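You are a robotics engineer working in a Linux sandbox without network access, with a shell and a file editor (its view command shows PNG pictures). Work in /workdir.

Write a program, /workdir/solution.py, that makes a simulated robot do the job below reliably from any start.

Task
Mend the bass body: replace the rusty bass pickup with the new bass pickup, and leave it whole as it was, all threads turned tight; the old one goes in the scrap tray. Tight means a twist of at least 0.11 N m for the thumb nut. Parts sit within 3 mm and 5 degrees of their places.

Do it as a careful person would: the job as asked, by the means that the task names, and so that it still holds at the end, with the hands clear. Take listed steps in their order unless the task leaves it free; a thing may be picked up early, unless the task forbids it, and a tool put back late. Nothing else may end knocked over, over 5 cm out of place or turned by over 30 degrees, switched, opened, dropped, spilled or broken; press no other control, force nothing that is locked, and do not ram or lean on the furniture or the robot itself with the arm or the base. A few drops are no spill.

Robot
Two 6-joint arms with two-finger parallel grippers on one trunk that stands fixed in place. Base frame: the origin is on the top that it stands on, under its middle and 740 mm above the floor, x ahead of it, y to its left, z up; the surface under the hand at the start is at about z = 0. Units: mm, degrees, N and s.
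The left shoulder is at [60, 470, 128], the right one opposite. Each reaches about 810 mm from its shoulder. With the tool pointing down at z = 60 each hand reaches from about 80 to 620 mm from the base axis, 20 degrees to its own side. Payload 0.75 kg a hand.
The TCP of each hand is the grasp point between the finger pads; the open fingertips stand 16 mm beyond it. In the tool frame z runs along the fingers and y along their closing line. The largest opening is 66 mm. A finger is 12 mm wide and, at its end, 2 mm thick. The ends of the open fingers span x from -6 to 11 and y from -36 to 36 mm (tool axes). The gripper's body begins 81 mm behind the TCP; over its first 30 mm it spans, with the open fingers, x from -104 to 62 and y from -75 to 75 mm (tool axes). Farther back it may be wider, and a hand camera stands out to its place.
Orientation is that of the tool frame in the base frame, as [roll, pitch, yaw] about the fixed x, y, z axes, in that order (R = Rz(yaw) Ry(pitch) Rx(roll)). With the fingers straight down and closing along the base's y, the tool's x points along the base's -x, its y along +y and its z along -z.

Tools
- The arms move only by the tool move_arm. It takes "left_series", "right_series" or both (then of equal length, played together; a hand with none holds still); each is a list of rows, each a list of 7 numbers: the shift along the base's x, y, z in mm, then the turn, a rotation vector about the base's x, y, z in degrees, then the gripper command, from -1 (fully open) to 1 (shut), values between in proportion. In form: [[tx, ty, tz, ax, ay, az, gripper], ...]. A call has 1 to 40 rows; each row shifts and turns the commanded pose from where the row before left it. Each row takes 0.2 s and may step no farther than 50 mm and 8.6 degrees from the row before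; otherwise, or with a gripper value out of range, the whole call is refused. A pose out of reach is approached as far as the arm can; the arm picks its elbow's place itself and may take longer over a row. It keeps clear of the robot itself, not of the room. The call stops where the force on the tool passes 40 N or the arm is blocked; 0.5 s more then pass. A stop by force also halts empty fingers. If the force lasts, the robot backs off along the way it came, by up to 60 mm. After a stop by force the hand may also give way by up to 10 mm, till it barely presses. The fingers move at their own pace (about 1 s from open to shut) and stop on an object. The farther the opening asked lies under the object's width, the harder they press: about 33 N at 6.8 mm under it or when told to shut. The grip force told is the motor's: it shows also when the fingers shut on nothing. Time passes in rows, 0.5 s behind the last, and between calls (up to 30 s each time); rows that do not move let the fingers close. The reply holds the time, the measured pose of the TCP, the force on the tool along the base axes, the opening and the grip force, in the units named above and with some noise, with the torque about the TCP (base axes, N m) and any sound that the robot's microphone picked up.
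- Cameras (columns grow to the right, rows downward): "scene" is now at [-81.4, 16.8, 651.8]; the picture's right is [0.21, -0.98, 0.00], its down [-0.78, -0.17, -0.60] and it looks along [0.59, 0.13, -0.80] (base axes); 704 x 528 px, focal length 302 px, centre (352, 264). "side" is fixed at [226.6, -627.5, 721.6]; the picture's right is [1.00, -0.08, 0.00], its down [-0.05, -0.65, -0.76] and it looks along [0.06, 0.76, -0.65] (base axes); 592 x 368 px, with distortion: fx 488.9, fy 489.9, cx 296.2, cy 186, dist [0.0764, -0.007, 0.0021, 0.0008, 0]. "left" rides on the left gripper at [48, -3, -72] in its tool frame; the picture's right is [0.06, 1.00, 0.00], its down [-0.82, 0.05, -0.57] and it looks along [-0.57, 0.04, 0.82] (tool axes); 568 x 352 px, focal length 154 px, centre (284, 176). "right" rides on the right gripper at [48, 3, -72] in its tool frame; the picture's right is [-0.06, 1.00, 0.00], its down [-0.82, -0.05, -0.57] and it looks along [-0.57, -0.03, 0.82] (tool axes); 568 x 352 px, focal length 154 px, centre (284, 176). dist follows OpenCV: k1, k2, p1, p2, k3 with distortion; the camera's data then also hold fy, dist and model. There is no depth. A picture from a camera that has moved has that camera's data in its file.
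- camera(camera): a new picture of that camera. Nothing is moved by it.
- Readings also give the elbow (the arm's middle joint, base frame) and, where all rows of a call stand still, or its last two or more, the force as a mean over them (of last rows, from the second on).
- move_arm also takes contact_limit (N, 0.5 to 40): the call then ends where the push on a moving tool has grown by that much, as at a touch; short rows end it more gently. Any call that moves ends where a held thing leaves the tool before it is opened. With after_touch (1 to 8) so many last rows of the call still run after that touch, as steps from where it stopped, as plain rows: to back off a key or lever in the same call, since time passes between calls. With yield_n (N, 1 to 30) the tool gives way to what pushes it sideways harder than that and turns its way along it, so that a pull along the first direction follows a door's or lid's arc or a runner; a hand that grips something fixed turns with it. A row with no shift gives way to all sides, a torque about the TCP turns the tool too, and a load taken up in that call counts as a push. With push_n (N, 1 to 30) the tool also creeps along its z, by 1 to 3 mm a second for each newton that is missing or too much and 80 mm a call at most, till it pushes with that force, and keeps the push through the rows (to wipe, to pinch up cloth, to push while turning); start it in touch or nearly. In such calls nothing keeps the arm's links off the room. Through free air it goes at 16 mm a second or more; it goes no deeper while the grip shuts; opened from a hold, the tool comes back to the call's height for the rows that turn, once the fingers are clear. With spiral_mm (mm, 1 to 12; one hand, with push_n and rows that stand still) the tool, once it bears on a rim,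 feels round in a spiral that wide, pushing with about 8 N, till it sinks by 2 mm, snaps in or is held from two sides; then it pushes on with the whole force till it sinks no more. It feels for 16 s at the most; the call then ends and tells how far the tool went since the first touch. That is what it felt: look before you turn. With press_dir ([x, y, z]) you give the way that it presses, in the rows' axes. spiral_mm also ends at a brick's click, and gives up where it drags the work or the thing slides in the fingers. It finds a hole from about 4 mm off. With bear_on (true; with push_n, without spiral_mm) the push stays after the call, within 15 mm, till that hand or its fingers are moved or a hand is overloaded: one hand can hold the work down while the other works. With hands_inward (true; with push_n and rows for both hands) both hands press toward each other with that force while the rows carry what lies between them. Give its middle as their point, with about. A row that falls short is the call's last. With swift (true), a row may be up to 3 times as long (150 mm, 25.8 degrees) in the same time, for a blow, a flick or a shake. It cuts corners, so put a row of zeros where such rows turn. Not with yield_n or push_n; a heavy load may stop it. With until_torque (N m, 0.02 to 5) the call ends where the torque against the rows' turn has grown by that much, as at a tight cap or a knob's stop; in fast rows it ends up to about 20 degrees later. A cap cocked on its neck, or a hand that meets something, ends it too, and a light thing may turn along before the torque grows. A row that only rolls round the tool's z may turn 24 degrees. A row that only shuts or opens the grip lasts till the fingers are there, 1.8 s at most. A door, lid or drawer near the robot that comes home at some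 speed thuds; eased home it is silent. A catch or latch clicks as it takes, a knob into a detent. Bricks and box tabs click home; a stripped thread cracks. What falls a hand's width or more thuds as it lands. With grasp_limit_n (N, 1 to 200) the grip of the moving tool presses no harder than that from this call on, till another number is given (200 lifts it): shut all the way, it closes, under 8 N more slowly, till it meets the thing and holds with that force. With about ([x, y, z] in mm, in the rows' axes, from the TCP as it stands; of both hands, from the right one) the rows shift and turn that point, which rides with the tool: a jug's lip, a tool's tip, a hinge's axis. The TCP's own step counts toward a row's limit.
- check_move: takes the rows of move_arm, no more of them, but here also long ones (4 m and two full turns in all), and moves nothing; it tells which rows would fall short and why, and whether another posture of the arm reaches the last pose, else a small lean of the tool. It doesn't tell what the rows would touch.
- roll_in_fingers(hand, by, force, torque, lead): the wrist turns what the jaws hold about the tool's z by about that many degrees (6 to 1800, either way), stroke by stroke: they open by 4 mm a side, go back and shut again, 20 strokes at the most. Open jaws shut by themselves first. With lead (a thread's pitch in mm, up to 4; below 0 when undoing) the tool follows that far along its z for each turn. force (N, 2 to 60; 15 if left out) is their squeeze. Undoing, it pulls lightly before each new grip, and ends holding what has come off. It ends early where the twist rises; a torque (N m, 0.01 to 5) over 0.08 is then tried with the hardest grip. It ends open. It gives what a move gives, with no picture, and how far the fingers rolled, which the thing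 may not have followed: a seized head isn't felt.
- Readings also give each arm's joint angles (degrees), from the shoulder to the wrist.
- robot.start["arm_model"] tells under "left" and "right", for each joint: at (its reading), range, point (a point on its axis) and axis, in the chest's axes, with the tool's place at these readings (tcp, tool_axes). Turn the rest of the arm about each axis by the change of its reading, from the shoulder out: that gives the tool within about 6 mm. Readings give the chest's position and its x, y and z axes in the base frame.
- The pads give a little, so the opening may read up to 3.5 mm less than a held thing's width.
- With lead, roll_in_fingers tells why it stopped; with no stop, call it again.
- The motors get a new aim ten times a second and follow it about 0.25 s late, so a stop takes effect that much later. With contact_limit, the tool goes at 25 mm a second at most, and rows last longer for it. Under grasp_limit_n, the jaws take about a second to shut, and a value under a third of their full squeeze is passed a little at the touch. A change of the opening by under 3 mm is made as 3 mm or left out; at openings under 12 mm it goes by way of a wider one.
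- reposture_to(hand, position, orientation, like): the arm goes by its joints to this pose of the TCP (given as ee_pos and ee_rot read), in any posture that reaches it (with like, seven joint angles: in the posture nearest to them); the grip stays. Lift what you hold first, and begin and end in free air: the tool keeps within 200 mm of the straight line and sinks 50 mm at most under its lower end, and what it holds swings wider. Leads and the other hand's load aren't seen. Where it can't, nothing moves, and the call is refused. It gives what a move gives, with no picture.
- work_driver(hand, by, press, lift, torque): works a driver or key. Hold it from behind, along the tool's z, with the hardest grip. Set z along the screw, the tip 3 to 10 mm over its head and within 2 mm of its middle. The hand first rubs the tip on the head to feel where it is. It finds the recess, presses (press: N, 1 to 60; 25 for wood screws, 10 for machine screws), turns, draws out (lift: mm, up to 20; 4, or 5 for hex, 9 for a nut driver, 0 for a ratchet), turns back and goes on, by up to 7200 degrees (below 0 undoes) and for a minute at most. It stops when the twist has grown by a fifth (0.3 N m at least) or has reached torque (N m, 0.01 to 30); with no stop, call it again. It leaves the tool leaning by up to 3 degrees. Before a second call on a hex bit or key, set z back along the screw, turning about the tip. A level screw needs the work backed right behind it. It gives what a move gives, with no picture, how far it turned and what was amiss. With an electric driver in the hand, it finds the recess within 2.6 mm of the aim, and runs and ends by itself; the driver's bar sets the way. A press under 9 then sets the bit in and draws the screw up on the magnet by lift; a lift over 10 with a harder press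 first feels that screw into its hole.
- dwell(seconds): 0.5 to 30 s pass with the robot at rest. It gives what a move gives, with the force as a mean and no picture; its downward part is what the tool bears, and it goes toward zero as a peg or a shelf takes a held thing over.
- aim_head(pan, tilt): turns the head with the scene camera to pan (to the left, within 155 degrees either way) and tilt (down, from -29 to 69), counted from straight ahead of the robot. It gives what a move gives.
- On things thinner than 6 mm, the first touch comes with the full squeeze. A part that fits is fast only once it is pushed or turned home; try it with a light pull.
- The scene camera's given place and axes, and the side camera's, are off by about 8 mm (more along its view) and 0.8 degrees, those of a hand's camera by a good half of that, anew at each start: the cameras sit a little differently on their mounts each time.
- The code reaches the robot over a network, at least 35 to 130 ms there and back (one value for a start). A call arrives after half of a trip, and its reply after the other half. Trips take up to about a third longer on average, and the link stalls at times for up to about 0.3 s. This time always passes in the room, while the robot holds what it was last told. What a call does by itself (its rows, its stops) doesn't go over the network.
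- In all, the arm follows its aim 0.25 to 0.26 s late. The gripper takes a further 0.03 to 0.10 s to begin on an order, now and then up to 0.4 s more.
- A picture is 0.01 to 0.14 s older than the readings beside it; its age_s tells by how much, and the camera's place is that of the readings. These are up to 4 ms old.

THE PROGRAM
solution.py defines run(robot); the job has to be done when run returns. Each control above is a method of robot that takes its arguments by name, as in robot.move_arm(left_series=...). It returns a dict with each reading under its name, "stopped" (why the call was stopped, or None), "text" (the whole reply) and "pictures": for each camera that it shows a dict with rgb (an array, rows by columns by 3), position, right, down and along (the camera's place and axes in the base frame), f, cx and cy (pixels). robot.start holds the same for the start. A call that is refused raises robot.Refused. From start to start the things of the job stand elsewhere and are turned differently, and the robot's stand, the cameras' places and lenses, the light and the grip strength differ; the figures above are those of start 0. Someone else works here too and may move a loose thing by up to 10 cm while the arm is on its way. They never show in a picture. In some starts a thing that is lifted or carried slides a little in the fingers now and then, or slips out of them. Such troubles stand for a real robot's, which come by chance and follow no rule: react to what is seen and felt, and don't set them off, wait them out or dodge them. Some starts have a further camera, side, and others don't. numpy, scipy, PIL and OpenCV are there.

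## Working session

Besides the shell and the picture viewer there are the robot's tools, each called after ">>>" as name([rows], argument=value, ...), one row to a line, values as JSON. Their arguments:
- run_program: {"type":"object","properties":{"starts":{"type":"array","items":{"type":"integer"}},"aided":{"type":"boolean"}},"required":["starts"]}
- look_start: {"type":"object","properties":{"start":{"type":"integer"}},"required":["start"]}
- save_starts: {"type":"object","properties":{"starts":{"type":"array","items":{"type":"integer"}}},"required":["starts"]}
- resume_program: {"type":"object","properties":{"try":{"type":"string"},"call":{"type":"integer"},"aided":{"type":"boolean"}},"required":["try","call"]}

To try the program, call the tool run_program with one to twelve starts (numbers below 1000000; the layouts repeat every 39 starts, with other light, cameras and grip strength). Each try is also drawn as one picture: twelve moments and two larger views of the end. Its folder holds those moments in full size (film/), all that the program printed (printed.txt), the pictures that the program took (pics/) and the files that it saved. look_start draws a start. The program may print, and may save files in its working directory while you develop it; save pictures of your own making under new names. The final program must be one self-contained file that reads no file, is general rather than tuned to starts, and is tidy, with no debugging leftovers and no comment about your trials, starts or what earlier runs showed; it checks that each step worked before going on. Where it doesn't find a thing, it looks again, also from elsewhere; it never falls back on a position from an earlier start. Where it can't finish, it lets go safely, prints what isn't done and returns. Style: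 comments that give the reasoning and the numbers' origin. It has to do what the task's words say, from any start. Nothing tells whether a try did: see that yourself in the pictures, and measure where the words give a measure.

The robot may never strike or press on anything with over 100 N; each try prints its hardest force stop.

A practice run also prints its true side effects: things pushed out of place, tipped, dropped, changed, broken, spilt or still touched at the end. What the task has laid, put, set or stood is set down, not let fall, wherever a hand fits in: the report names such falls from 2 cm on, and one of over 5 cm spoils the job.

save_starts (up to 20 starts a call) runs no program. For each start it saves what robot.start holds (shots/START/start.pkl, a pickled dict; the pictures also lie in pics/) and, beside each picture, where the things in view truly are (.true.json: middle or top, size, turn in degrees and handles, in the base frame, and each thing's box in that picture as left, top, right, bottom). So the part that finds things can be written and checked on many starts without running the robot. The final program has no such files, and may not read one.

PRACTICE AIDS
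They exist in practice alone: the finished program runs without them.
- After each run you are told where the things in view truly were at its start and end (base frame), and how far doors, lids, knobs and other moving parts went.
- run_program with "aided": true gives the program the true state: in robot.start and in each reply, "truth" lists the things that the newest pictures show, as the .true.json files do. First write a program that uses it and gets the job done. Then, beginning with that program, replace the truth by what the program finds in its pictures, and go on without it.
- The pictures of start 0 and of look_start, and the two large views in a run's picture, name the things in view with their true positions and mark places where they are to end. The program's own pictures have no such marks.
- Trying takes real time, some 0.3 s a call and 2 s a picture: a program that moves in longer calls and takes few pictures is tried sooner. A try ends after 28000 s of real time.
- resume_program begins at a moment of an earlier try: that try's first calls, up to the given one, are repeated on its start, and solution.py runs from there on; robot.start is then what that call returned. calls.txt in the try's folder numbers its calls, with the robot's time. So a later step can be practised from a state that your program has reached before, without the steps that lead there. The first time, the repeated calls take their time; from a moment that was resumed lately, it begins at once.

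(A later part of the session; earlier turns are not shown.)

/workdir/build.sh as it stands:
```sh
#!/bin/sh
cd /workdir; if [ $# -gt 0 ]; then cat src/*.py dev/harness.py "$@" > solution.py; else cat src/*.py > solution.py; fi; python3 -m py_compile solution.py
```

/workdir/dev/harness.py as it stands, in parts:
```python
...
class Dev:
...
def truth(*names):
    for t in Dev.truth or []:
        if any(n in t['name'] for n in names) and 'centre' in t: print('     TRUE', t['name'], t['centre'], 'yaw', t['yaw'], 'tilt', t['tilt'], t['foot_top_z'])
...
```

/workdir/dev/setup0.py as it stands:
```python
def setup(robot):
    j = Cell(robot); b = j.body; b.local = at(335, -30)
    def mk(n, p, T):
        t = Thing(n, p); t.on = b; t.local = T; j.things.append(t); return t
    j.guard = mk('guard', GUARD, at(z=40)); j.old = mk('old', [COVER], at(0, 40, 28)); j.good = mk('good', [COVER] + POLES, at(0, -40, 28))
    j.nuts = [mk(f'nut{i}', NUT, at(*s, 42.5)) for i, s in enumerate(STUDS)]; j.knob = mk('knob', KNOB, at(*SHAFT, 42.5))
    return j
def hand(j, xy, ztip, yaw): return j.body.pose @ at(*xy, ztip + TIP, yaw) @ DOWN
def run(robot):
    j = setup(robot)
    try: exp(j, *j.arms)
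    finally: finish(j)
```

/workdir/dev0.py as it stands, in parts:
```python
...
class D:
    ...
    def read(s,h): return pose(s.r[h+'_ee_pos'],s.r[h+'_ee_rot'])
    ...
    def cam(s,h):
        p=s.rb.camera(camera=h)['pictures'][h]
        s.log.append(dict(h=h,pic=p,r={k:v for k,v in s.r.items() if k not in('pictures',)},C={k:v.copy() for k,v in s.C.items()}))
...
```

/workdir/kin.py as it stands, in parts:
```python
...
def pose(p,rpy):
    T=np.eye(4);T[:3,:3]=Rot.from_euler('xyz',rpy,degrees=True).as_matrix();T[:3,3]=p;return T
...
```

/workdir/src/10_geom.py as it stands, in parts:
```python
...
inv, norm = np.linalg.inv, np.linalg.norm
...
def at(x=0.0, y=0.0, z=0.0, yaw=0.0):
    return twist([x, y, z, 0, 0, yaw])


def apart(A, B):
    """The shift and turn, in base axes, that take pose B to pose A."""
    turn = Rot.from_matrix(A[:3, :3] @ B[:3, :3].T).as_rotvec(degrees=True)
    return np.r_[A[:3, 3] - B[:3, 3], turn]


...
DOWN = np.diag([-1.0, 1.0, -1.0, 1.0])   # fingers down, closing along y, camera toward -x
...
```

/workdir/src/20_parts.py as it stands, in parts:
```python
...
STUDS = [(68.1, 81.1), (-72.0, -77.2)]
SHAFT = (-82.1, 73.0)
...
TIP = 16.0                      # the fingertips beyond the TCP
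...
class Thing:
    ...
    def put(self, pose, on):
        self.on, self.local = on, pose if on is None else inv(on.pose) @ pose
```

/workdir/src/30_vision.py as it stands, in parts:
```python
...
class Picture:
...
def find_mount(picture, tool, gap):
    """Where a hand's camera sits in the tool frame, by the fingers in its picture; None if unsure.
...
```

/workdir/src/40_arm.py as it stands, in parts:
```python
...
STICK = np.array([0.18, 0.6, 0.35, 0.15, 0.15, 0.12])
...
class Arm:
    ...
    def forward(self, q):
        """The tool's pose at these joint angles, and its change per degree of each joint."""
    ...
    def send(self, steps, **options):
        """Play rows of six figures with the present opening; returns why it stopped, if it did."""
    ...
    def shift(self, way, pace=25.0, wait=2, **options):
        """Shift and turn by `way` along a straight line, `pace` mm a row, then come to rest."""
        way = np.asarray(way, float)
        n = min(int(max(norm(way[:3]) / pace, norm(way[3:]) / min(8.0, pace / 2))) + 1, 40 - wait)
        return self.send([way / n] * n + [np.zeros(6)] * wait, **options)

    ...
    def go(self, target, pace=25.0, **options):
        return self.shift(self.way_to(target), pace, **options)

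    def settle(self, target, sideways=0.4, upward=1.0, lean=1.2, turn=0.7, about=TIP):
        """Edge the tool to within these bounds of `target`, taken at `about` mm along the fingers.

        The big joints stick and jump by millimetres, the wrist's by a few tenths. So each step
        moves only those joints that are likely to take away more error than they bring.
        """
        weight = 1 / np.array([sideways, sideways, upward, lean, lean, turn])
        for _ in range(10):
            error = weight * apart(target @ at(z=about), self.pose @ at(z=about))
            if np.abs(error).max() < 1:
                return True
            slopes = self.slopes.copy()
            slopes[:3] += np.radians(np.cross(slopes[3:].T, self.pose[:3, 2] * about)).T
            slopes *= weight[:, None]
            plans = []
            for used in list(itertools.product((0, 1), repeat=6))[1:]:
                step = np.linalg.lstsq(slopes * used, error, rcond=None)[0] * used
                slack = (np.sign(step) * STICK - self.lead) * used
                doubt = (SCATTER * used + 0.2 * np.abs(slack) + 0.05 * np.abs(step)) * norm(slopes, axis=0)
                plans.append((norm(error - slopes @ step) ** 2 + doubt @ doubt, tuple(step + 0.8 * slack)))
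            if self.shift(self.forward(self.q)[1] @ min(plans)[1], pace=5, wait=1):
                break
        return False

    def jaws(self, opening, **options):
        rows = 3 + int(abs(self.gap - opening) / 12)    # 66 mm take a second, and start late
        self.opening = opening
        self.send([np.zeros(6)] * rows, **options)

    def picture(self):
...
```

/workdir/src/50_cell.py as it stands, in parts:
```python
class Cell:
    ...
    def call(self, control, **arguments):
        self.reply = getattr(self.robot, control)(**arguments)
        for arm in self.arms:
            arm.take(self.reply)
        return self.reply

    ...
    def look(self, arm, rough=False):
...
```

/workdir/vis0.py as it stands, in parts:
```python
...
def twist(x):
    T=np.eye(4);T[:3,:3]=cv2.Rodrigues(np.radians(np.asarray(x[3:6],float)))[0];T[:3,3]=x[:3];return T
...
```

```bash
cd /workdir
python3 - <<'E'
s=open('src/40_arm.py').read()
a=s.index('    def settle(');b=s.index('    def jaws(')
s=s[:a]+'''    def settle(self, target, sideways=0.5, upward=2.0, lean=1.5, turn=1.0, about=TIP):
        """Edge the tool to within these bounds of `target`, taken at `about` mm along the fingers.

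        A joint that is asked for a small step sticks, and then jumps by half a degree. One that
        is backed off and brought in again, always from the same side, lands within 0.1 degrees.
        The wrist does that here; it swings the fingertips by some 5 mm, so they need that room.
        """
        swung = np.zeros(6, bool)
        for _ in range(14):
            error = apart(target @ at(z=about), self.pose @ at(z=about))
            if abs(error[2]) > upward or norm(error[3:5]) > lean or norm(error[:2]) > 5:
                swung[:] = False
                if self.go(target, pace=4):
                    break
                continue
            if norm(error[:2]) < sideways and abs(error[5]) < turn:
                return True
            slopes = self.slopes[:, 3:].copy()
            slopes[:3] += np.radians(np.cross(slopes[3:].T, self.pose[:3, 2] * about)).T
            step = np.r_[0, 0, 0, np.linalg.solve(slopes[[0, 1, 5]], error[[0, 1, 5]])]
            used = np.abs(step) * [0, 0, 0, 3.5, 3.5, 1] > 0.6 * np.array([sideways] * 5 + [turn])
            used[5] |= abs(error[5]) > turn
            step = used * np.where(swung, 0.7 * step, step - STICK - self.lead)
            swung |= used
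            back = 1.1 * used
            path = [back + np.maximum(step, 0), 0 * step] + [(np.minimum(step, 0) - back) / 3] * 3 + [0 * step]
            if self.send(path @ self.forward(self.q)[1].T):
                break
        return False

'''+s[b:]
open('src/40_arm.py','w').write(s)
E
cat > dev/e4.py <<'E'
def grab(j, A, xy, top, low, yaw):
    A.go(hand(j, xy, top + 12, yaw), 12); j.look(A); A.settle(hand(j, xy, top + 8, yaw), 0.8)
    A.go(hand(j, xy, low, yaw), 4); j.look(A); A.settle(hand(j, xy, low, yaw), 1.0, 1.5)
def park(j, A, t, xy, yaw):
    A.shift([0, 0, 30, 0, 0, 0], 6); j.look(A); truth('nut', 'knob')
    A.go(hand(j, xy, 80, yaw)); A.go(hand(j, xy, 14, yaw), 8); j.look(A)
    A.send([np.zeros(6)] * 8, push_n=3); j.look(A); t.put(t.pose, None); A.jaws(36); j.look(A); truth('thumb', 'knob'); A.shift([0, 0, 90, 0, 0, 0], 10)
def exp(j, L, R):
    for a in j.arms: a.mount = find_mount(Picture(j.robot.start['pictures'][a.name]), a.read, a.gap)
    R.go(at(250, -280, 220, 0) @ DOWN)
    L.opening = 38; R.opening = 0
    L.go(hand(j, SHAFT, 120, 0)); j.look(L, True)
    hold = lambda z: j.body.pose @ at(-62, -35, z) @ twist([0, 0, 0, 30, 0, 0]) @ DOWN @ at(z=-TIP)
    R.go(hold(110)); j.look(R, True); R.go(hold(60), 10); j.look(R); R.settle(hold(52), 2, 3, 3, 3)
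    R.send([np.zeros(6)] * 12, push_n=25, press_dir=[0, 0, -1], bear_on=True); j.look(R)
    grab(j, L, SHAFT, 63, 48, 0); j.picture('scene')
    L.jaws(0); j.look(L); j.knob.put(j.knob.pose, L)
    for i in range(8):
        L.shift([0, 0, 8, 0, 0, 0], 2); j.look(L); truth('body', 'knob')
        if 'pop' in str(Dev.log[-2]['r']['text']): break
    R.shift([0, 0, 60, 0, 0, 0], 10); R.go(at(250, -280, 220, 0) @ DOWN)
    park(j, L, j.knob, (-170, 60), 0)
    for A, i, yaw, xy in ((L, 0, -90, (-170, 120)), (R, 1, 60, (-170, -120))):
        A.opening = 36
        A.go(hand(j, STUDS[i], 110, yaw)); j.look(A); grab(j, A, STUDS[i], 54, 45, yaw)
        for k in range(3):
            r = j.call('roll_in_fingers', hand=A.name, by=-720, lead=-1.0); j.look(A); truth('thumb', 'body')
            if A.gap < 20: break
        A.opening = 0; j.nuts[i].put(j.nuts[i].pose, A)
        park(j, A, j.nuts[i], xy, yaw)
        A.go(at(250, A.shoulder[1] * .6, 220, 0) @ DOWN)
E
./build.sh dev/setup0.py dev/e4.py
```

```text
(no output)
```

>>> run_program(starts=[0], aided=true)

```text
start 0: the program crashed; ended at 16 s after 9 calls; force stops 0; side effects: bass guard is still touched; picture: runs/008_start0/film.png
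truly, at the start (base frame, mm): bass pickguard middle [326.0, -40.0, 49.0], turned -90.0 degrees; bass pickup middle [335.0, -70.0, 42.0], turned -90.0 degrees; bass pickup middle [438.0, 366.0, 14.0], turned -31.0 degrees; thumb nut middle [403.0, 51.0, 48.0], turned -90.0 degrees; thumb nut middle [263.0, -107.0, 48.0], turned -90.0 degrees; volume knob middle [253.0, 43.0, 53.0], turned -90.0 degrees; rusty bass pickup middle [335.0, 10.0, 42.0], turned -90.0 degrees; scrap tray top [145.0, 277.0, 4.0], turned 159.0 degrees; bass body middle [336.0, -22.0, 27.0], turned -90.0 degrees; scrap tray middle [145.0, 277.0, 12.0], turned 159.0 degrees; bushing nut middle [275.0, -275.0, 20.0], turned -90.0 degrees; bushing nut middle [225.0, -275.0, 20.0], turned -90.0 degrees; string retainer middle [321.0, -275.0, 14.0], turned -180.0 degrees; parts board middle [295.0, -305.0, 10.0], turned -90.0 degrees; string nut middle [365.0, -305.0, 18.0], turned 0.0 degrees; bushing nut middle [275.0, -330.0, 20.0], turned -90.0 degrees
truly, at the end (base frame, mm): bass pickguard middle [326.0, -40.0, 49.0], turned -90.0 degrees; bass pickup middle [335.0, -70.0, 42.0], turned -90.0 degrees; bass pickup middle [438.0, 366.0, 14.0], turned -31.0 degrees; thumb nut middle [403.0, 51.0, 48.0], turned -90.0 degrees; thumb nut middle [263.0, -107.0, 48.0], turned -90.0 degrees; volume knob middle [253.0, 43.0, 53.0], turned -90.0 degrees; rusty bass pickup middle [335.0, 10.0, 42.0], turned -90.0 degrees; scrap tray top [145.0, 277.0, 4.0], turned 159.0 degrees; bass body middle [336.0, -22.0, 27.0], turned -90.0 degrees; bushing nut middle [275.0, -275.0, 20.0], turned -90.0 degrees; string retainer middle [321.0, -275.0, 14.0], turned -180.0 degrees; bushing nut middle [225.0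, -275.0, 20.0], turned -90.0 degrees; parts board middle [295.0, -305.0, 10.0], turned -90.0 degrees; string nut middle [365.0, -305.0, 18.0], turned 0.0 degrees; bushing nut middle [275.0, -330.0, 20.0], turned -90.0 degrees; truss rod cover middle [321.0, -328.0, 17.0], turned -90.0 degrees
4.1 -129.7   -0.5   -0.6    0.1]  -> [-85.1  74.8 115.7] lean[ 0.2 -0.7] yaw -0.0 F[-1.9  3.9 -0.7] gap 37.9 
3   look L [-79.7  73.3 115.1] lean[-3.7 -2.7] yaw -4.4 moved[ 5.3 -1.5 -0.6  2.1 -3.7 -4.3] hits 419/467
4 t9 R [  21.9  213.2 -106.5   29.1    0.4    0.3]  -> [-65.6 -38.7  98.7] lean[  0.1 -27.7] yaw -0.3 F[-1.9 -2.7  0. ] gap 0.0 
5   look R [-64.6 -40.9  99. ] lean[  1.4 -27.4] yaw -0.9 moved[ 0.9 -2.2  0.3 -0.4  1.8 -0.6] hits 347/390
6 t11 R [  2.1   5.3 -39.2   1.4  -2.1   0.9]  -> [-61.3 -30.5  67.2] lean[ -0.1 -29.6] yaw 0.4 F[0.2 0.3 1.8] gap 0.0 
7   look R [-61.  -30.5  66.8] lean[ -0.1 -29.6] yaw 0.4 moved[ 0.3  0.  -0.4 -0.  -0.   0. ] hits 316/372
8 t13 R [ -1.   -4.3 -14.7  -1.1   0.4  -0.4]  -> [-62.  -35.   50.4] lean[  0.1 -28.6] yaw 0.1 F[-0.2 -0.7  1.1] gap 0.0 
Traceback (most recent call last):
  File "solution.py", line 613, in run
    try: exp(j, *j.arms)
         ~~~^^^^^^^^^^^^
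  File "solution.py", line 629, in exp
    R.send([np.zeros(6)] * 12, push_n=25, press_dir=[0, 0, -1], bear_on=True); j.look(R)
    ~~~~~~^^^^^^^^^^^^^^^^^^^^^^^^^^^^^^^^^^^^^^^^^^^^^^^^^^^^^^^^^^^^^^^^^^^
  File "solution.py", line 436, in send
    reply = self.job.call("move_arm", **{self.name + "_series": rows}, **options)
  File "solution.py", line 571, in dcall
    rows = a.get(h + '_series'); o = {k: (np.round(v, 2).tolist() if not isinstance(v, str) else v) for k, v in a.items() if 'series' not in k and k != 'hand'}
                                          ~~~~~~~~^^^^^^
numpy._core._exceptions._UFuncOutputCastingError: Cannot cast ufunc 'multiply' output from dtype('float64') to dtype('bool') with casting rule 'same_kind'
```

```bash
cd /workdir; cat $(ls -d runs/* | tail -1)/printed.txt | cut -c1-330 | head -125
```

```text
1 t3 R [ -31.8 -217.4  -47.5    1.1   -0.7   -0.3]  -> [ -84.5 -250.9  209.5] lean[-0.1 -0.5] yaw -0.0 F[1.8 2.  1.1] gap 66.0 
2 t6 L [ -42.4 -154.1 -129.7   -0.5   -0.6    0.1]  -> [-85.1  74.8 115.7] lean[ 0.2 -0.7] yaw -0.0 F[-1.9  3.9 -0.7] gap 37.9 
3   look L [-79.7  73.3 115.1] lean[-3.7 -2.7] yaw -4.4 moved[ 5.3 -1.5 -0.6  2.1 -3.7 -4.3] hits 419/467
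4 t9 R [  21.9  213.2 -106.5   29.1    0.4    0.3]  -> [-65.6 -38.7  98.7] lean[  0.1 -27.7] yaw -0.3 F[-1.9 -2.7  0. ] gap 0.0 
5   look R [-64.6 -40.9  99. ] lean[  1.4 -27.4] yaw -0.9 moved[ 0.9 -2.2  0.3 -0.4  1.8 -0.6] hits 347/390
6 t11 R [  2.1   5.3 -39.2   1.4  -2.1   0.9]  -> [-61.3 -30.5  67.2] lean[ -0.1 -29.6] yaw 0.4 F[0.2 0.3 1.8] gap 0.0 
7   look R [-61.  -30.5  66.8] lean[ -0.1 -29.6] yaw 0.4 moved[ 0.3  0.  -0.4 -0.  -0.   0. ] hits 316/372
8 t13 R [ -1.   -4.3 -14.7  -1.1   0.4  -0.4]  -> [-62.  -35.   50.4] lean[  0.1 -28.6] yaw 0.1 F[-0.2 -0.7  1.1] gap 0.0 
Traceback (most recent call last):
  File "solution.py", line 613, in run
    try: exp(j, *j.arms)
         ~~~^^^^^^^^^^^^
  File "solution.py", line 629, in exp
    R.send([np.zeros(6)] * 12, push_n=25, press_dir=[0, 0, -1], bear_on=True); j.look(R)
    ~~~~~~^^^^^^^^^^^^^^^^^^^^^^^^^^^^^^^^^^^^^^^^^^^^^^^^^^^^^^^^^^^^^^^^^^^
  File "solution.py", line 436, in send
    reply = self.job.call("move_arm", **{self.name + "_series": rows}, **options)
  File "solution.py", line 571, in dcall
    rows = a.get(h + '_series'); o = {k: (np.round(v, 2).tolist() if not isinstance(v, str) else v) for k, v in a.items() if 'series' not in k and k != 'hand'}
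                                          ~~~~~~~~^^^^^^
numpy._core._exceptions._UFuncOutputCastingError: Cannot cast ufunc 'multiply' output from dtype('float64') to dtype('bool') with casting rule 'same_kind'
```

```bash
cd /workdir && ls -la . src dev && cat build.sh && wc -l src/*.py dev/*.py
```

```text
.:
total 384
drwxr-xr-x 10 agent agent   4096 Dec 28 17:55 .
drwxr-xr-x 22 root  root    4096 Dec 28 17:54 ..
drwxr-xr-x  2 agent agent   4096 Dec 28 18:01 __pycache__
-rw-r--r--  1 agent agent   1021 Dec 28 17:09 armfit.py
-rw-r--r--  1 agent agent  11180 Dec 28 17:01 ba.pkl
-rw-r--r--  1 agent agent   4753 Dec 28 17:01 ba.py
-rw-r--r--  1 agent agent   1666 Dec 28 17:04 ba2.py
-rw-r--r--  1 agent agent   2716 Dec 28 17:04 ba3.py
-rw-r--r--  1 agent agent   2409 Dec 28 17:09 ba4.py
-rwxr-xr-x  1 agent agent    164 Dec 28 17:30 build.sh
drwxr-xr-x  2 agent agent   4096 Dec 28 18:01 dev
-rw-r--r--  1 agent agent   1198 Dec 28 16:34 dev0.py
-rw-r--r--  1 agent agent   1604 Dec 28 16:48 fing.py
-rw-r--r--  1 agent agent  12963 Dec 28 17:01 fing2.pkl
-rw-r--r--  1 agent agent   4240 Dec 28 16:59 fing2.py
-rw-r--r--  1 agent agent   1475 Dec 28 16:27 kin.py
-rw-r--r--  1 agent agent    657 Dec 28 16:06 m.py
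drwxr-xr-x  2 agent agent   4096 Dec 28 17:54 pics
-rw-r--r--  1 agent agent 226801 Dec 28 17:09 poses.pkl
drwxr-xr-x 11 agent agent   4096 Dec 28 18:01 runs
drwxr-xr-x 41 agent agent   4096 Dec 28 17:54 shots
-rw-r--r--  1 agent agent  32720 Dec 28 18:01 solution.py
drwxr-xr-x  2 agent agent   4096 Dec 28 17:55 src
drwxr-xr-x  3 agent agent   4096 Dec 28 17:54 start0
drwxr-xr-x  2 agent agent   4096 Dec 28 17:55 v
-rw-r--r--  1 agent agent   2159 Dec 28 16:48 vis0.py

dev:
total 32
drwxr-xr-x  2 agent agent 4096 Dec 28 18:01 .
drwxr-xr-x 10 agent agent 4096 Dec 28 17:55 ..
-rw-r--r--  1 agent agent  674 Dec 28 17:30 e1.py
-rw-r--r--  1 agent agent  608 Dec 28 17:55 e2.py
-rw-r--r--  1 agent agent 1130 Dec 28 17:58 e3.py
-rw-r--r--  1 agent agent 1954 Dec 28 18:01 e4.py
-rw-r--r--  1 agent agent 3319 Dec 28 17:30 harness.py
-rw-r--r--  1 agent agent  613 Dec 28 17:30 setup0.py

src:
total 44
drwxr-xr-x  2 agent agent 4096 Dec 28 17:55 .
drwxr-xr-x 10 agent agent 4096 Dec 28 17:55 ..
-rw-r--r--  1 agent agent 5516 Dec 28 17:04 10_geom.py
-rw-r--r--  1 agent agent 4686 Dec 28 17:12 20_parts.py
-rw-r--r--  1 agent agent 7391 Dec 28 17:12 30_vision.py
-rw-r--r--  1 agent agent 7133 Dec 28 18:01 40_arm.py
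-rw-r--r--  1 agent agent 2108 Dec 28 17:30 50_cell.py
#!/bin/sh
cd /workdir; if [ $# -gt 0 ]; then cat src/*.py dev/harness.py "$@" > solution.py; else cat src/*.py > solution.py; fi; python3 -m py_compile solution.py
  143 src/10_geom.py
   85 src/20_parts.py
  136 src/30_vision.py
  136 src/40_arm.py
   50 src/50_cell.py
   12 dev/e1.py
   11 dev/e2.py
   17 dev/e3.py
   31 dev/e4.py
   52 dev/harness.py
   12 dev/setup0.py
  685 total
```

```bash
cd /workdir && cat src/10_geom.py src/20_parts.py
```

```text
import itertools

import cv2
import numpy as np
from scipy.interpolate import CubicSpline
from scipy.spatial.transform import Rotation as Rot

inv, norm = np.linalg.inv, np.linalg.norm


class Trouble(Exception):
    """A step could not be done; the message says which."""


# --------------------------------------------------------------------------
# Poses: 4 x 4 matrices, in mm and degrees
# --------------------------------------------------------------------------

def twist(x):
    """The pose that shifts by x[:3] and turns by the rotation vector x[3:]."""
    T = np.eye(4)
    T[:3, :3] = cv2.Rodrigues(np.radians(np.asarray(x[3:6], float)))[0]
    T[:3, 3] = x[:3]
    return T


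def at(x=0.0, y=0.0, z=0.0, yaw=0.0):
    return twist([x, y, z, 0, 0, yaw])


def apart(A, B):
    """The shift and turn, in base axes, that take pose B to pose A."""
    turn = Rot.from_matrix(A[:3, :3] @ B[:3, :3].T).as_rotvec(degrees=True)
    return np.r_[A[:3, 3] - B[:3, 3], turn]


def nudged(T, x):
    """Pose T shifted, and turned about its own origin, in base axes."""
    N = twist([0, 0, 0, *x[3:]]) @ T
    N[:3, 3] = T[:3, 3] + x[:3]
    return N


def carry(T, points):
    return np.asarray(points, float) @ T[:3, :3].T + T[:3, 3]


def yaw_of(T):
    return np.degrees(np.arctan2(T[1, 0], T[0, 0]))


def lean_of(T):
    return np.degrees(np.arccos(min(1.0, abs(T[2, 2]))))


def wrap(angle, period=360.0):
    return (angle + period / 2) % period - period / 2


def unit(v):
    return v / (norm(v, axis=-1, keepdims=True) + 1e-12)


DOWN = np.diag([-1.0, 1.0, -1.0, 1.0])   # fingers down, closing along y, camera toward -x


# --------------------------------------------------------------------------
# Shapes whose outlines are looked for in the pictures
# --------------------------------------------------------------------------

def rect(x, y, dx, dy):
    return np.array([[-1, -1], [1, -1], [1, 1], [-1, 1]]) * [dx / 2, dy / 2] + [x, y]


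def ring(x, y, r, n=24, first=0.0):
    a = np.radians(first) + np.arange(n) * 2 * np.pi / n
    return np.c_[x + r * np.cos(a), y + r * np.sin(a)]


def curve(points, n):
    """A smooth closed curve through the points, as n corners."""
    p = np.reshape(points, (-1, 2))
    p = np.vstack([p, p[:1]])
    return CubicSpline(np.linspace(0, 1, len(p)), p, bc_type="periodic")(np.arange(n) / n)


class Prism:
    """An anticlockwise polygon drawn up from z0 to z1 and grown by `rounded` all round.

    `step` is the mix of red, green and blue that rises across its outline going outward
    (zeros: any change). Without `foot`, the lower edge is hidden or too dim to be used.
    """

    def __init__(self, corners, z0, z1, step, rounded=0.0, foot=True, hides=True, spacing=3.0):
        self.corners = np.asarray(corners, float)
        self.z0, self.z1, self.step = z0, z1, step
        self.rounded, self.foot, self.hides, self.spacing = rounded, foot, hides, spacing
        self.sides = np.roll(self.corners, -1, 0) - self.corners
        count = np.maximum(1, np.round(norm(self.sides, axis=1) / spacing)).astype(int)
        self.side_of = np.repeat(np.arange(len(count)), count)
        share = np.concatenate([(np.arange(n) + 0.5) / n for n in count])
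        self.marks = self.corners[self.side_of] + share[:, None] * self.sides[self.side_of]
        # The distance from the polygon, in cells of half a millimetre.
        self.origin = self.corners.min(0) - 20
        cells = np.round((self.corners - self.origin) * 2).astype(np.int32)
        plan = np.ones(cells.max(0)[::-1] + 40, np.uint8)
        cv2.fillPoly(plan, [cells], 0)
        self.plan = cv2.distanceTransform(plan, cv2.DIST_L2, 5) / 2

    def outline(self, eye):
        """Points and tangents of the outline as seen from `eye`, which is above the prism."""
        to_eye = eye[:2] - self.corners
        facing = self.sides[:, 1] * to_eye[:, 0] - self.sides[:, 0] * to_eye[:, 1] > 0
        low = facing[self.side_of]
        keep = ~low | self.foot
        points = [np.c_[self.marks, np.where(low, self.z0, self.z1)][keep]]
        tangents = [np.c_[unit(self.sides)[self.side_of], np.zeros(len(low))][keep]]
        n = int((self.z1 - self.z0) / self.spacing)
        for i in np.flatnonzero(facing != np.roll(facing, 1)) if n else ():
            z = self.z0 + (np.arange(n) + 0.5) / n * (self.z1 - self.z0)
            points.append(np.c_[np.tile(self.corners[i], (n, 1)), z])
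            tangents.append(np.tile([0, 0, -1.0 if facing[i] else 1.0], (n, 1)))
        points, tangents = np.vstack(points), np.vstack(tangents)
        return points + self.rounded * unit(np.cross(tangents, eye - points)), tangents

    def covers(self, eye, points, margin=1.5):
        """Which points lie behind this prism, or nearly so, as seen from `eye`."""
        hidden = np.zeros(len(points), bool)
        way = eye - points
        for z in np.linspace(self.z0, self.z1 + self.rounded, 2 + int((self.z1 - self.z0) / 3)):
            t = (z - points[:, 2]) / np.maximum(way[:, 2], 1e-3)
            hit = points[:, :2] + t[:, None] * way[:, :2]
            near = pick(self.plan, (hit - self.origin) * 2) < self.rounded + margin
            hidden |= near & (z > points[:, 2] + 0.5) & (t < 1)
        return hidden


def pick(image, uv):
    """The image's values at the pixels nearest to uv."""
    col = np.clip(np.round(uv[..., 0]), 0, image.shape[1] - 1).astype(int)
    row = np.clip(np.round(uv[..., 1]), 0, image.shape[0] - 1).astype(int)
    return image[row, col]


# --------------------------------------------------------------------------
# The parts. Their sizes are measured on hand-camera pictures from many sides.
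# The body's frame lies on the table, midway between the pickups, y toward the
# bridge. Every other part's frame lies in the middle of its underside.
# --------------------------------------------------------------------------

DARK, BRIGHT, ANY = [1 / 3] * 3, [-1 / 3] * 3, [0, 0, 0]
TEAL, ON_TEAL, BRASS, RED = [0.8, -0.8, 0], [-1, 0, 0], [-0.3, 0, 1], [-0.5, 1, 0]

BODY_TOP, CAVITY_FLOOR, GUARD_THICK = 40.0, 28.0, 2.5
GUARD_TOP = BODY_TOP + GUARD_THICK
CAVITIES = [(0, 40), (0, -40)]
STUDS = [(68.1, 81.1), (-72.0, -77.2)]
SHAFT = (-82.1, 73.0)
REST = (66.1, -3.0)             # the thumb rest on the pickguard, its only handle

BODY_LINE = [
    -42.3, 174.4, -68.0, 165.7, -92.1, 153.2, -112.1, 135.9, -123.9, 112.6, -126.1, 85.6,
    -124.1, 59.6, -117.1, 34.5, -107.4, 12.4, -102.4, -6.4, -101.2, -27.5, -102.6, -53.4,
    -106.1, -76.6, -109.1, -94.1, -106.4, -108.0, -99.6, -119.2, -89.4, -126.3, -73.9, -120.8,
    -55.5, -118.1, -38.8, -122.0, -20.9, -119.0, 0.9, -123.5, 24.4, -125.6, 43.4, -129.3,
    57.3, -136.2, 70.0, -146.3, 83.1, -156.4, 90.9, -162.8, 94.3, -163.6, 102.2, -158.8,
    107.8, -149.1, 111.2, -133.1, 109.0, -111.4, 105.1, -89.5, 98.7, -67.7, 92.3, -43.3,
    92.5, -15.3, 98.1, 13.6, 106.7, 40.7, 118.0, 63.7, 126.0, 85.3, 126.4, 109.2,
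    120.0, 132.9, 109.3, 150.2, 95.8, 161.4, 77.7, 169.4, 53.8, 174.5, 29.7, 177.6,
    8.7, 179.0, -15.3, 178.5]
GUARD_LINE = [
    -106.6, 56.2, -103.9, 42.8, -101.2, 29.3, -97.6, 16.2, -93.4, 3.1, -90.1, -10.4,
    -89.1, -24.3, -90.1, -38.1, -91.4, -51.8, -91.4, -65.4, -90.3, -79.0, -87.3, -92.3,
    -77.0, -101.5, -63.3, -102.8, -49.8, -101.8, -37.0, -96.9, -23.6, -94.3, -9.9, -94.5,
    3.9, -94.3, 17.6, -94.5, 31.1, -95.8, 39.2, -106.8, 50.4, -115.3, 63.3, -120.6,
    77.2, -117.9, 84.0, -104.7, 86.0, -91.0, 86.8, -77.2, 85.8, -63.5, 83.5, -49.9,
    81.4, -36.4, 80.6, -22.8, 81.2, -9.2, 82.5, 4.2, 84.0, 17.6, 85.2, 31.2,
    86.4, 44.9, 88.2, 58.5, 88.3, 72.3, 84.1, 85.1, 75.2, 94.0, 63.9, 99.7,
    50.6, 101.7, 36.8, 100.6, 23.4, 97.8, 9.9, 95.3, -3.6, 94.6, -16.9, 95.9,
    -30.2, 98.2, -43.8, 100.5, -57.6, 101.4, -70.9, 100.0, -83.7, 96.3, -95.6, 90.1,
    -103.8, 81.5, -107.5, 69.7]


def dot(x, y, r, z, step):
    return Prism(ring(x, y, r, 10), z, z, step, hides=False)


BODY = [Prism(curve(BODY_LINE, 200), 5.8, 34.4, TEAL, rounded=5.6, spacing=9),
        Prism(rect(0, 142.4, 71.7, 50), 41.5, 42.1, ON_TEAL),                   # bridge plate
        Prism(rect(0, 165, 72, 6), 42, 55, None),                               # its back wall
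        Prism(rect(0, 134, 68, 12), 42, 51, None),                              # its saddles
        Prism(ring(-88.1, 127.0, 7.7, 6), 42, 42, ON_TEAL),                     # jack
        dot(-88.1, 127.0, 2.9, 42, DARK)]
GUARD = [Prism(curve(GUARD_LINE, 224), GUARD_THICK, GUARD_THICK, ON_TEAL, spacing=9),
         Prism(rect(*REST, 11, 54.7), 3.4, 16.4, DARK)]
COVER = Prism(rect(0, 0, 70.2, 30.2), 2, 23.8, DARK, rounded=2, foot=False)
FLANGE = Prism(rect(0, 0, 92, 34), 0, 11, DARK)
POLES = [dot(x, 0, 4.85, 26.9, BRIGHT) for x in (-27, -9, 9, 27)]
NUT = [Prism(ring(0, 0, 9.55), 0.3, 10.5, BRASS), dot(0, 0, 2.5, 11, [0.5, 0.5, 0])]
KNOB = [Prism(ring(0, 0, 10.5), 0.4, 18.4, ANY)]
TRAY = [Prism(rect(0, 0, 108, 128), 1, 24, RED, spacing=6)]

# Straight edges of one finger in the tool frame, y counted from the jaw's face;
# the other finger is its mirror image. The last figure is the number of marks.
FINGER_EDGES = [
    (18.52, 24.40, -35.32, 8.69, 2.82, 14.34, 16), (4.95, -0.14, 15.96, -1.74, -0.22, 15.59, 6),
    (-2.34, 0.07, 13.59, -25.03, 6.33, -49.11, 16), (6.87, 5.14, -28.67, 9.39, 6.16, -41.05, 6),
    (9.67, 6.18, -42.96, 16.88, 7.14, -50.70, 6), (15.18, 7.55, -55.65, 4.17, 7.45, -55.64, 6)]
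FINGER_SHADE = [(6.5, 0, 16.5), (-3.4, 0, 16), (-26, 6.6, -52), (-26, 8, -70), (22, 60, -62),
                (23, 60, -42), (23, 30, -42), (18.5, 24.4, -35.3)]
TIP = 16.0                      # the fingertips beyond the TCP
WIDEST = 66.0


class Thing:
    """A part, with its pose in the frame of what bears it: the table (None), a part or an arm."""

    def __init__(self, name, prisms, width=0.0, height=0.0):
        self.name, self.prisms, self.width, self.height = name, prisms, width, height
        self.on, self.local = None, np.eye(4)

    @property
    def pose(self):
        return self.local if self.on is None else self.on.pose @ self.local

    def put(self, pose, on):
        self.on, self.local = on, pose if on is None else inv(on.pose) @ pose
```

```bash
cd /workdir && cat src/30_vision.py
```

```text
# --------------------------------------------------------------------------
# Seeing: outlines of known shapes are fitted to the edges in a picture
# --------------------------------------------------------------------------

class Picture:
    def __init__(self, data):
        self.rgb = np.asarray(data["rgb"], np.float32)
        self.f, self.centre = data["f"], np.array([data["cx"], data["cy"]]) - 0.5
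        self.pose = at(*data["position"])
        axes = np.array([data["right"], data["down"], data["along"]]).T
        self.pose[:3, :3] = Rot.from_matrix(axes).as_matrix()
        self.masked = np.zeros(self.rgb.shape[:2], np.uint8)

    def project(self, points):
        p = carry(inv(self.pose), points)
        return p[..., :2] / np.maximum(p[..., 2:], 0.5) * self.f + self.centre

    def shows(self, uv):
        size = np.array(self.masked.shape[::-1])
        return (uv > 3).all(-1) & (uv < size - 4).all(-1) & (pick(self.masked, uv) == 0)

    def marks(self, points, tangents):
        """Where outline points fall in the picture, and which way is outward there."""
        uv = self.project(points)
        along = unit(self.project(points + 0.05 * tangents) - uv)
        return uv, along[..., ::-1] * [-1, 1]

    def edges(self, uv, outward, steps, reach):
        """How far outward of each mark its edge lies (px), and how strong that edge is."""
        s = np.arange(-reach - 1.5, reach + 1.51, 0.5)
        profile = 0
        for aside in (-1, 0, 1):
            grid = (uv + aside * outward[:, ::-1] * [1, -1])[:, None] + s[:, None] * outward[:, None]
            profile = profile + cv2.remap(self.rgb, grid.astype(np.float32), None, cv2.INTER_CUBIC,
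                                          borderMode=cv2.BORDER_REPLICATE) / 3
        slope = (profile[:, 4:] + profile[:, 3:-1] - profile[:, 1:-3] - profile[:, :-4]) / 2
        rise = rises(slope, steps[:, None])
        before, here, after, s = rise[:, :-2], rise[:, 1:-1], rise[:, 2:], s[3:-3]
        merit = np.sqrt(np.maximum(here, 0)) * ((here >= before) & (here > after))
        best = np.arange(len(uv)), (merit * np.exp(-0.5 * (s / reach) ** 2)).argmax(1)
        a, b, c, found = before[best], here[best], after[best], merit[best] > 0
        return s[best[1]] + found * 0.25 * (a - c) / np.minimum(a - 2 * b + c, -1e-6), b * found

    def fit(self, outline, pivot, sigma, reaches):
        """The motion of an outline about `pivot` that lays it on the picture's edges.

        `outline(motion)` gives the points, tangents and steps in view after a motion; `sigma` says
        how far each of the six parts of the motion may be expected to go. Returns the motion and,
        for each mark, whether it then lies on an edge.
        """
        x, hits, back = np.zeros(6), np.zeros(0, bool), inv(pivot)
        stiff = 1 / np.maximum(sigma, 1e-3) ** 2
        for reach in reaches:
            motion = pivot @ twist(x) @ back
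            points, tangents, steps = outline(motion)
            if len(points) < 6:
                return motion, np.zeros(0, bool)
            uv, outward = self.marks(points, tangents)
            offset, strength = self.edges(uv, outward, steps, reach)
            local = carry(back @ inv(motion), points)
            # Grain makes edges of up to some 6 levels; from 25 on an edge is sure.
            trust = np.clip((strength - 6) / 19, 0, 1)

            def miss(x):
                return ((self.project(carry(pivot @ twist(x), local)) - uv) * outward).sum(1) - offset

            slopes = np.array([(miss(x + 0.01 * e) - miss(x)) * 100 for e in np.eye(6)]).T
            for scale in np.array([0.8, 0.5, 0.3, 0.25]) * reach:
                r = miss(x)
                w = trust / (1 + (r / scale) ** 2) ** 2 / (0.15 * reach) ** 2
                x = x - np.linalg.solve(slopes.T * w @ slopes + np.diag(stiff),
                                        slopes.T @ (w * r) + stiff * x)
            hits = (np.abs(miss(x)) < 0.9) & (strength > 9)
        return pivot @ twist(x) @ back, hits

    def outline(self, things, others, motion):
        """The marks of `things` after `motion` that neither they nor `others` hide."""
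        solids = [(t, p, motion @ t.pose) for t in things for p in t.prisms]
        screens = solids + [(t, p, t.pose) for t in others if t not in things for p in t.prisms]
        screens = [(t, p, inv(T)) for t, p, T in screens if p.hides]
        eye, found = self.pose[:3, 3], []
        for thing, prism, T in solids:
            if prism.step is None:
                continue
            points, tangents = prism.outline(carry(inv(T), eye))
            points, tangents = carry(T, points), tangents @ T[:3, :3].T
            seen = self.shows(self.project(points))
            for owner, screen, back in screens:
                if screen is not prism and seen.any() and not (owner is thing.on and screen.rounded):
                    seen &= ~screen.covers(carry(back, eye), carry(back, points))
            found.append(np.c_[points, tangents, np.tile(prism.step, (len(seen), 1))][seen])
        return np.hsplit(np.vstack(found), 3)

    def fit_things(self, things, others, pivot, sigma, reaches):
        return self.fit(lambda motion: self.outline(things, others, motion), pivot, sigma, reaches)

    def merits(self, points, tangents, steps, blur):
        """A rough measure of how well each of many sets of marks lies on edges."""
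        soft = cv2.GaussianBlur(self.rgb, (0, 0), blur)
        uv, outward = self.marks(points, tangents)
        rise = rises(pick(soft, uv + 1.5 * blur * outward) - pick(soft, uv - 1.5 * blur * outward), steps)
        return (np.clip(rise, -50, 50) * self.shows(uv)).mean(-1)


def rises(change, steps):
    return np.where(np.any(steps, -1), (change * steps).sum(-1), np.sqrt((change ** 2).mean(-1)))


def share(hits):
    return hits.mean() if len(hits) else 0.0


def find_mount(picture, tool, gap):
    """Where a hand's camera sits in the tool frame, by the fingers in its picture; None if unsure.

    The mount is off by up to a centimetre, which is several times the play of the parts.
    """
    points, tangents = [], []
    for side, (*ends, n) in itertools.product((1, -1), FINGER_EDGES):
        a, b = (np.reshape(ends, (2, 3)) + [0, gap / 2, 0]) * [1, side, 1]
        points.append(np.linspace(a, b, n))
        tangents.append(np.tile(unit(b - a) * side, (n, 1)))
    points, tangents = carry(tool, np.vstack(points)), np.vstack(tangents) @ tool[:3, :3].T
    steps, shift = np.tile(DARK, (len(points), 1)), np.zeros(3)
    for pitch, n, blur in ((2.5, 6, 4.0), (1.0, 3, 2.0), (0.4, 2, 1.0)):
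        shifts = shift + pitch * np.array(list(itertools.product(range(-n, n + 1), repeat=3)))
        shift = shifts[picture.merits(points + shifts[:, None], tangents, steps, blur).argmax()]
    # A black shape looks 0.3 px thinner than it is, as the brightness scale isn't linear.
    to_eye = picture.pose[:3, 3] - points - shift
    points = points + shift + (0.3 / picture.f * (to_eye @ picture.pose[:3, 2])[:, None]
                               * unit(np.cross(tangents, to_eye)))
    motion, hits = picture.fit(lambda M: (carry(M, points), tangents @ M[:3, :3].T, steps),
                               picture.pose, [3, 3, 3, 0.4, 0.4, 0.4], (4, 3, 2, 2))
    return inv(motion @ at(*shift) @ tool) @ picture.pose if share(hits) > 0.8 else None
```

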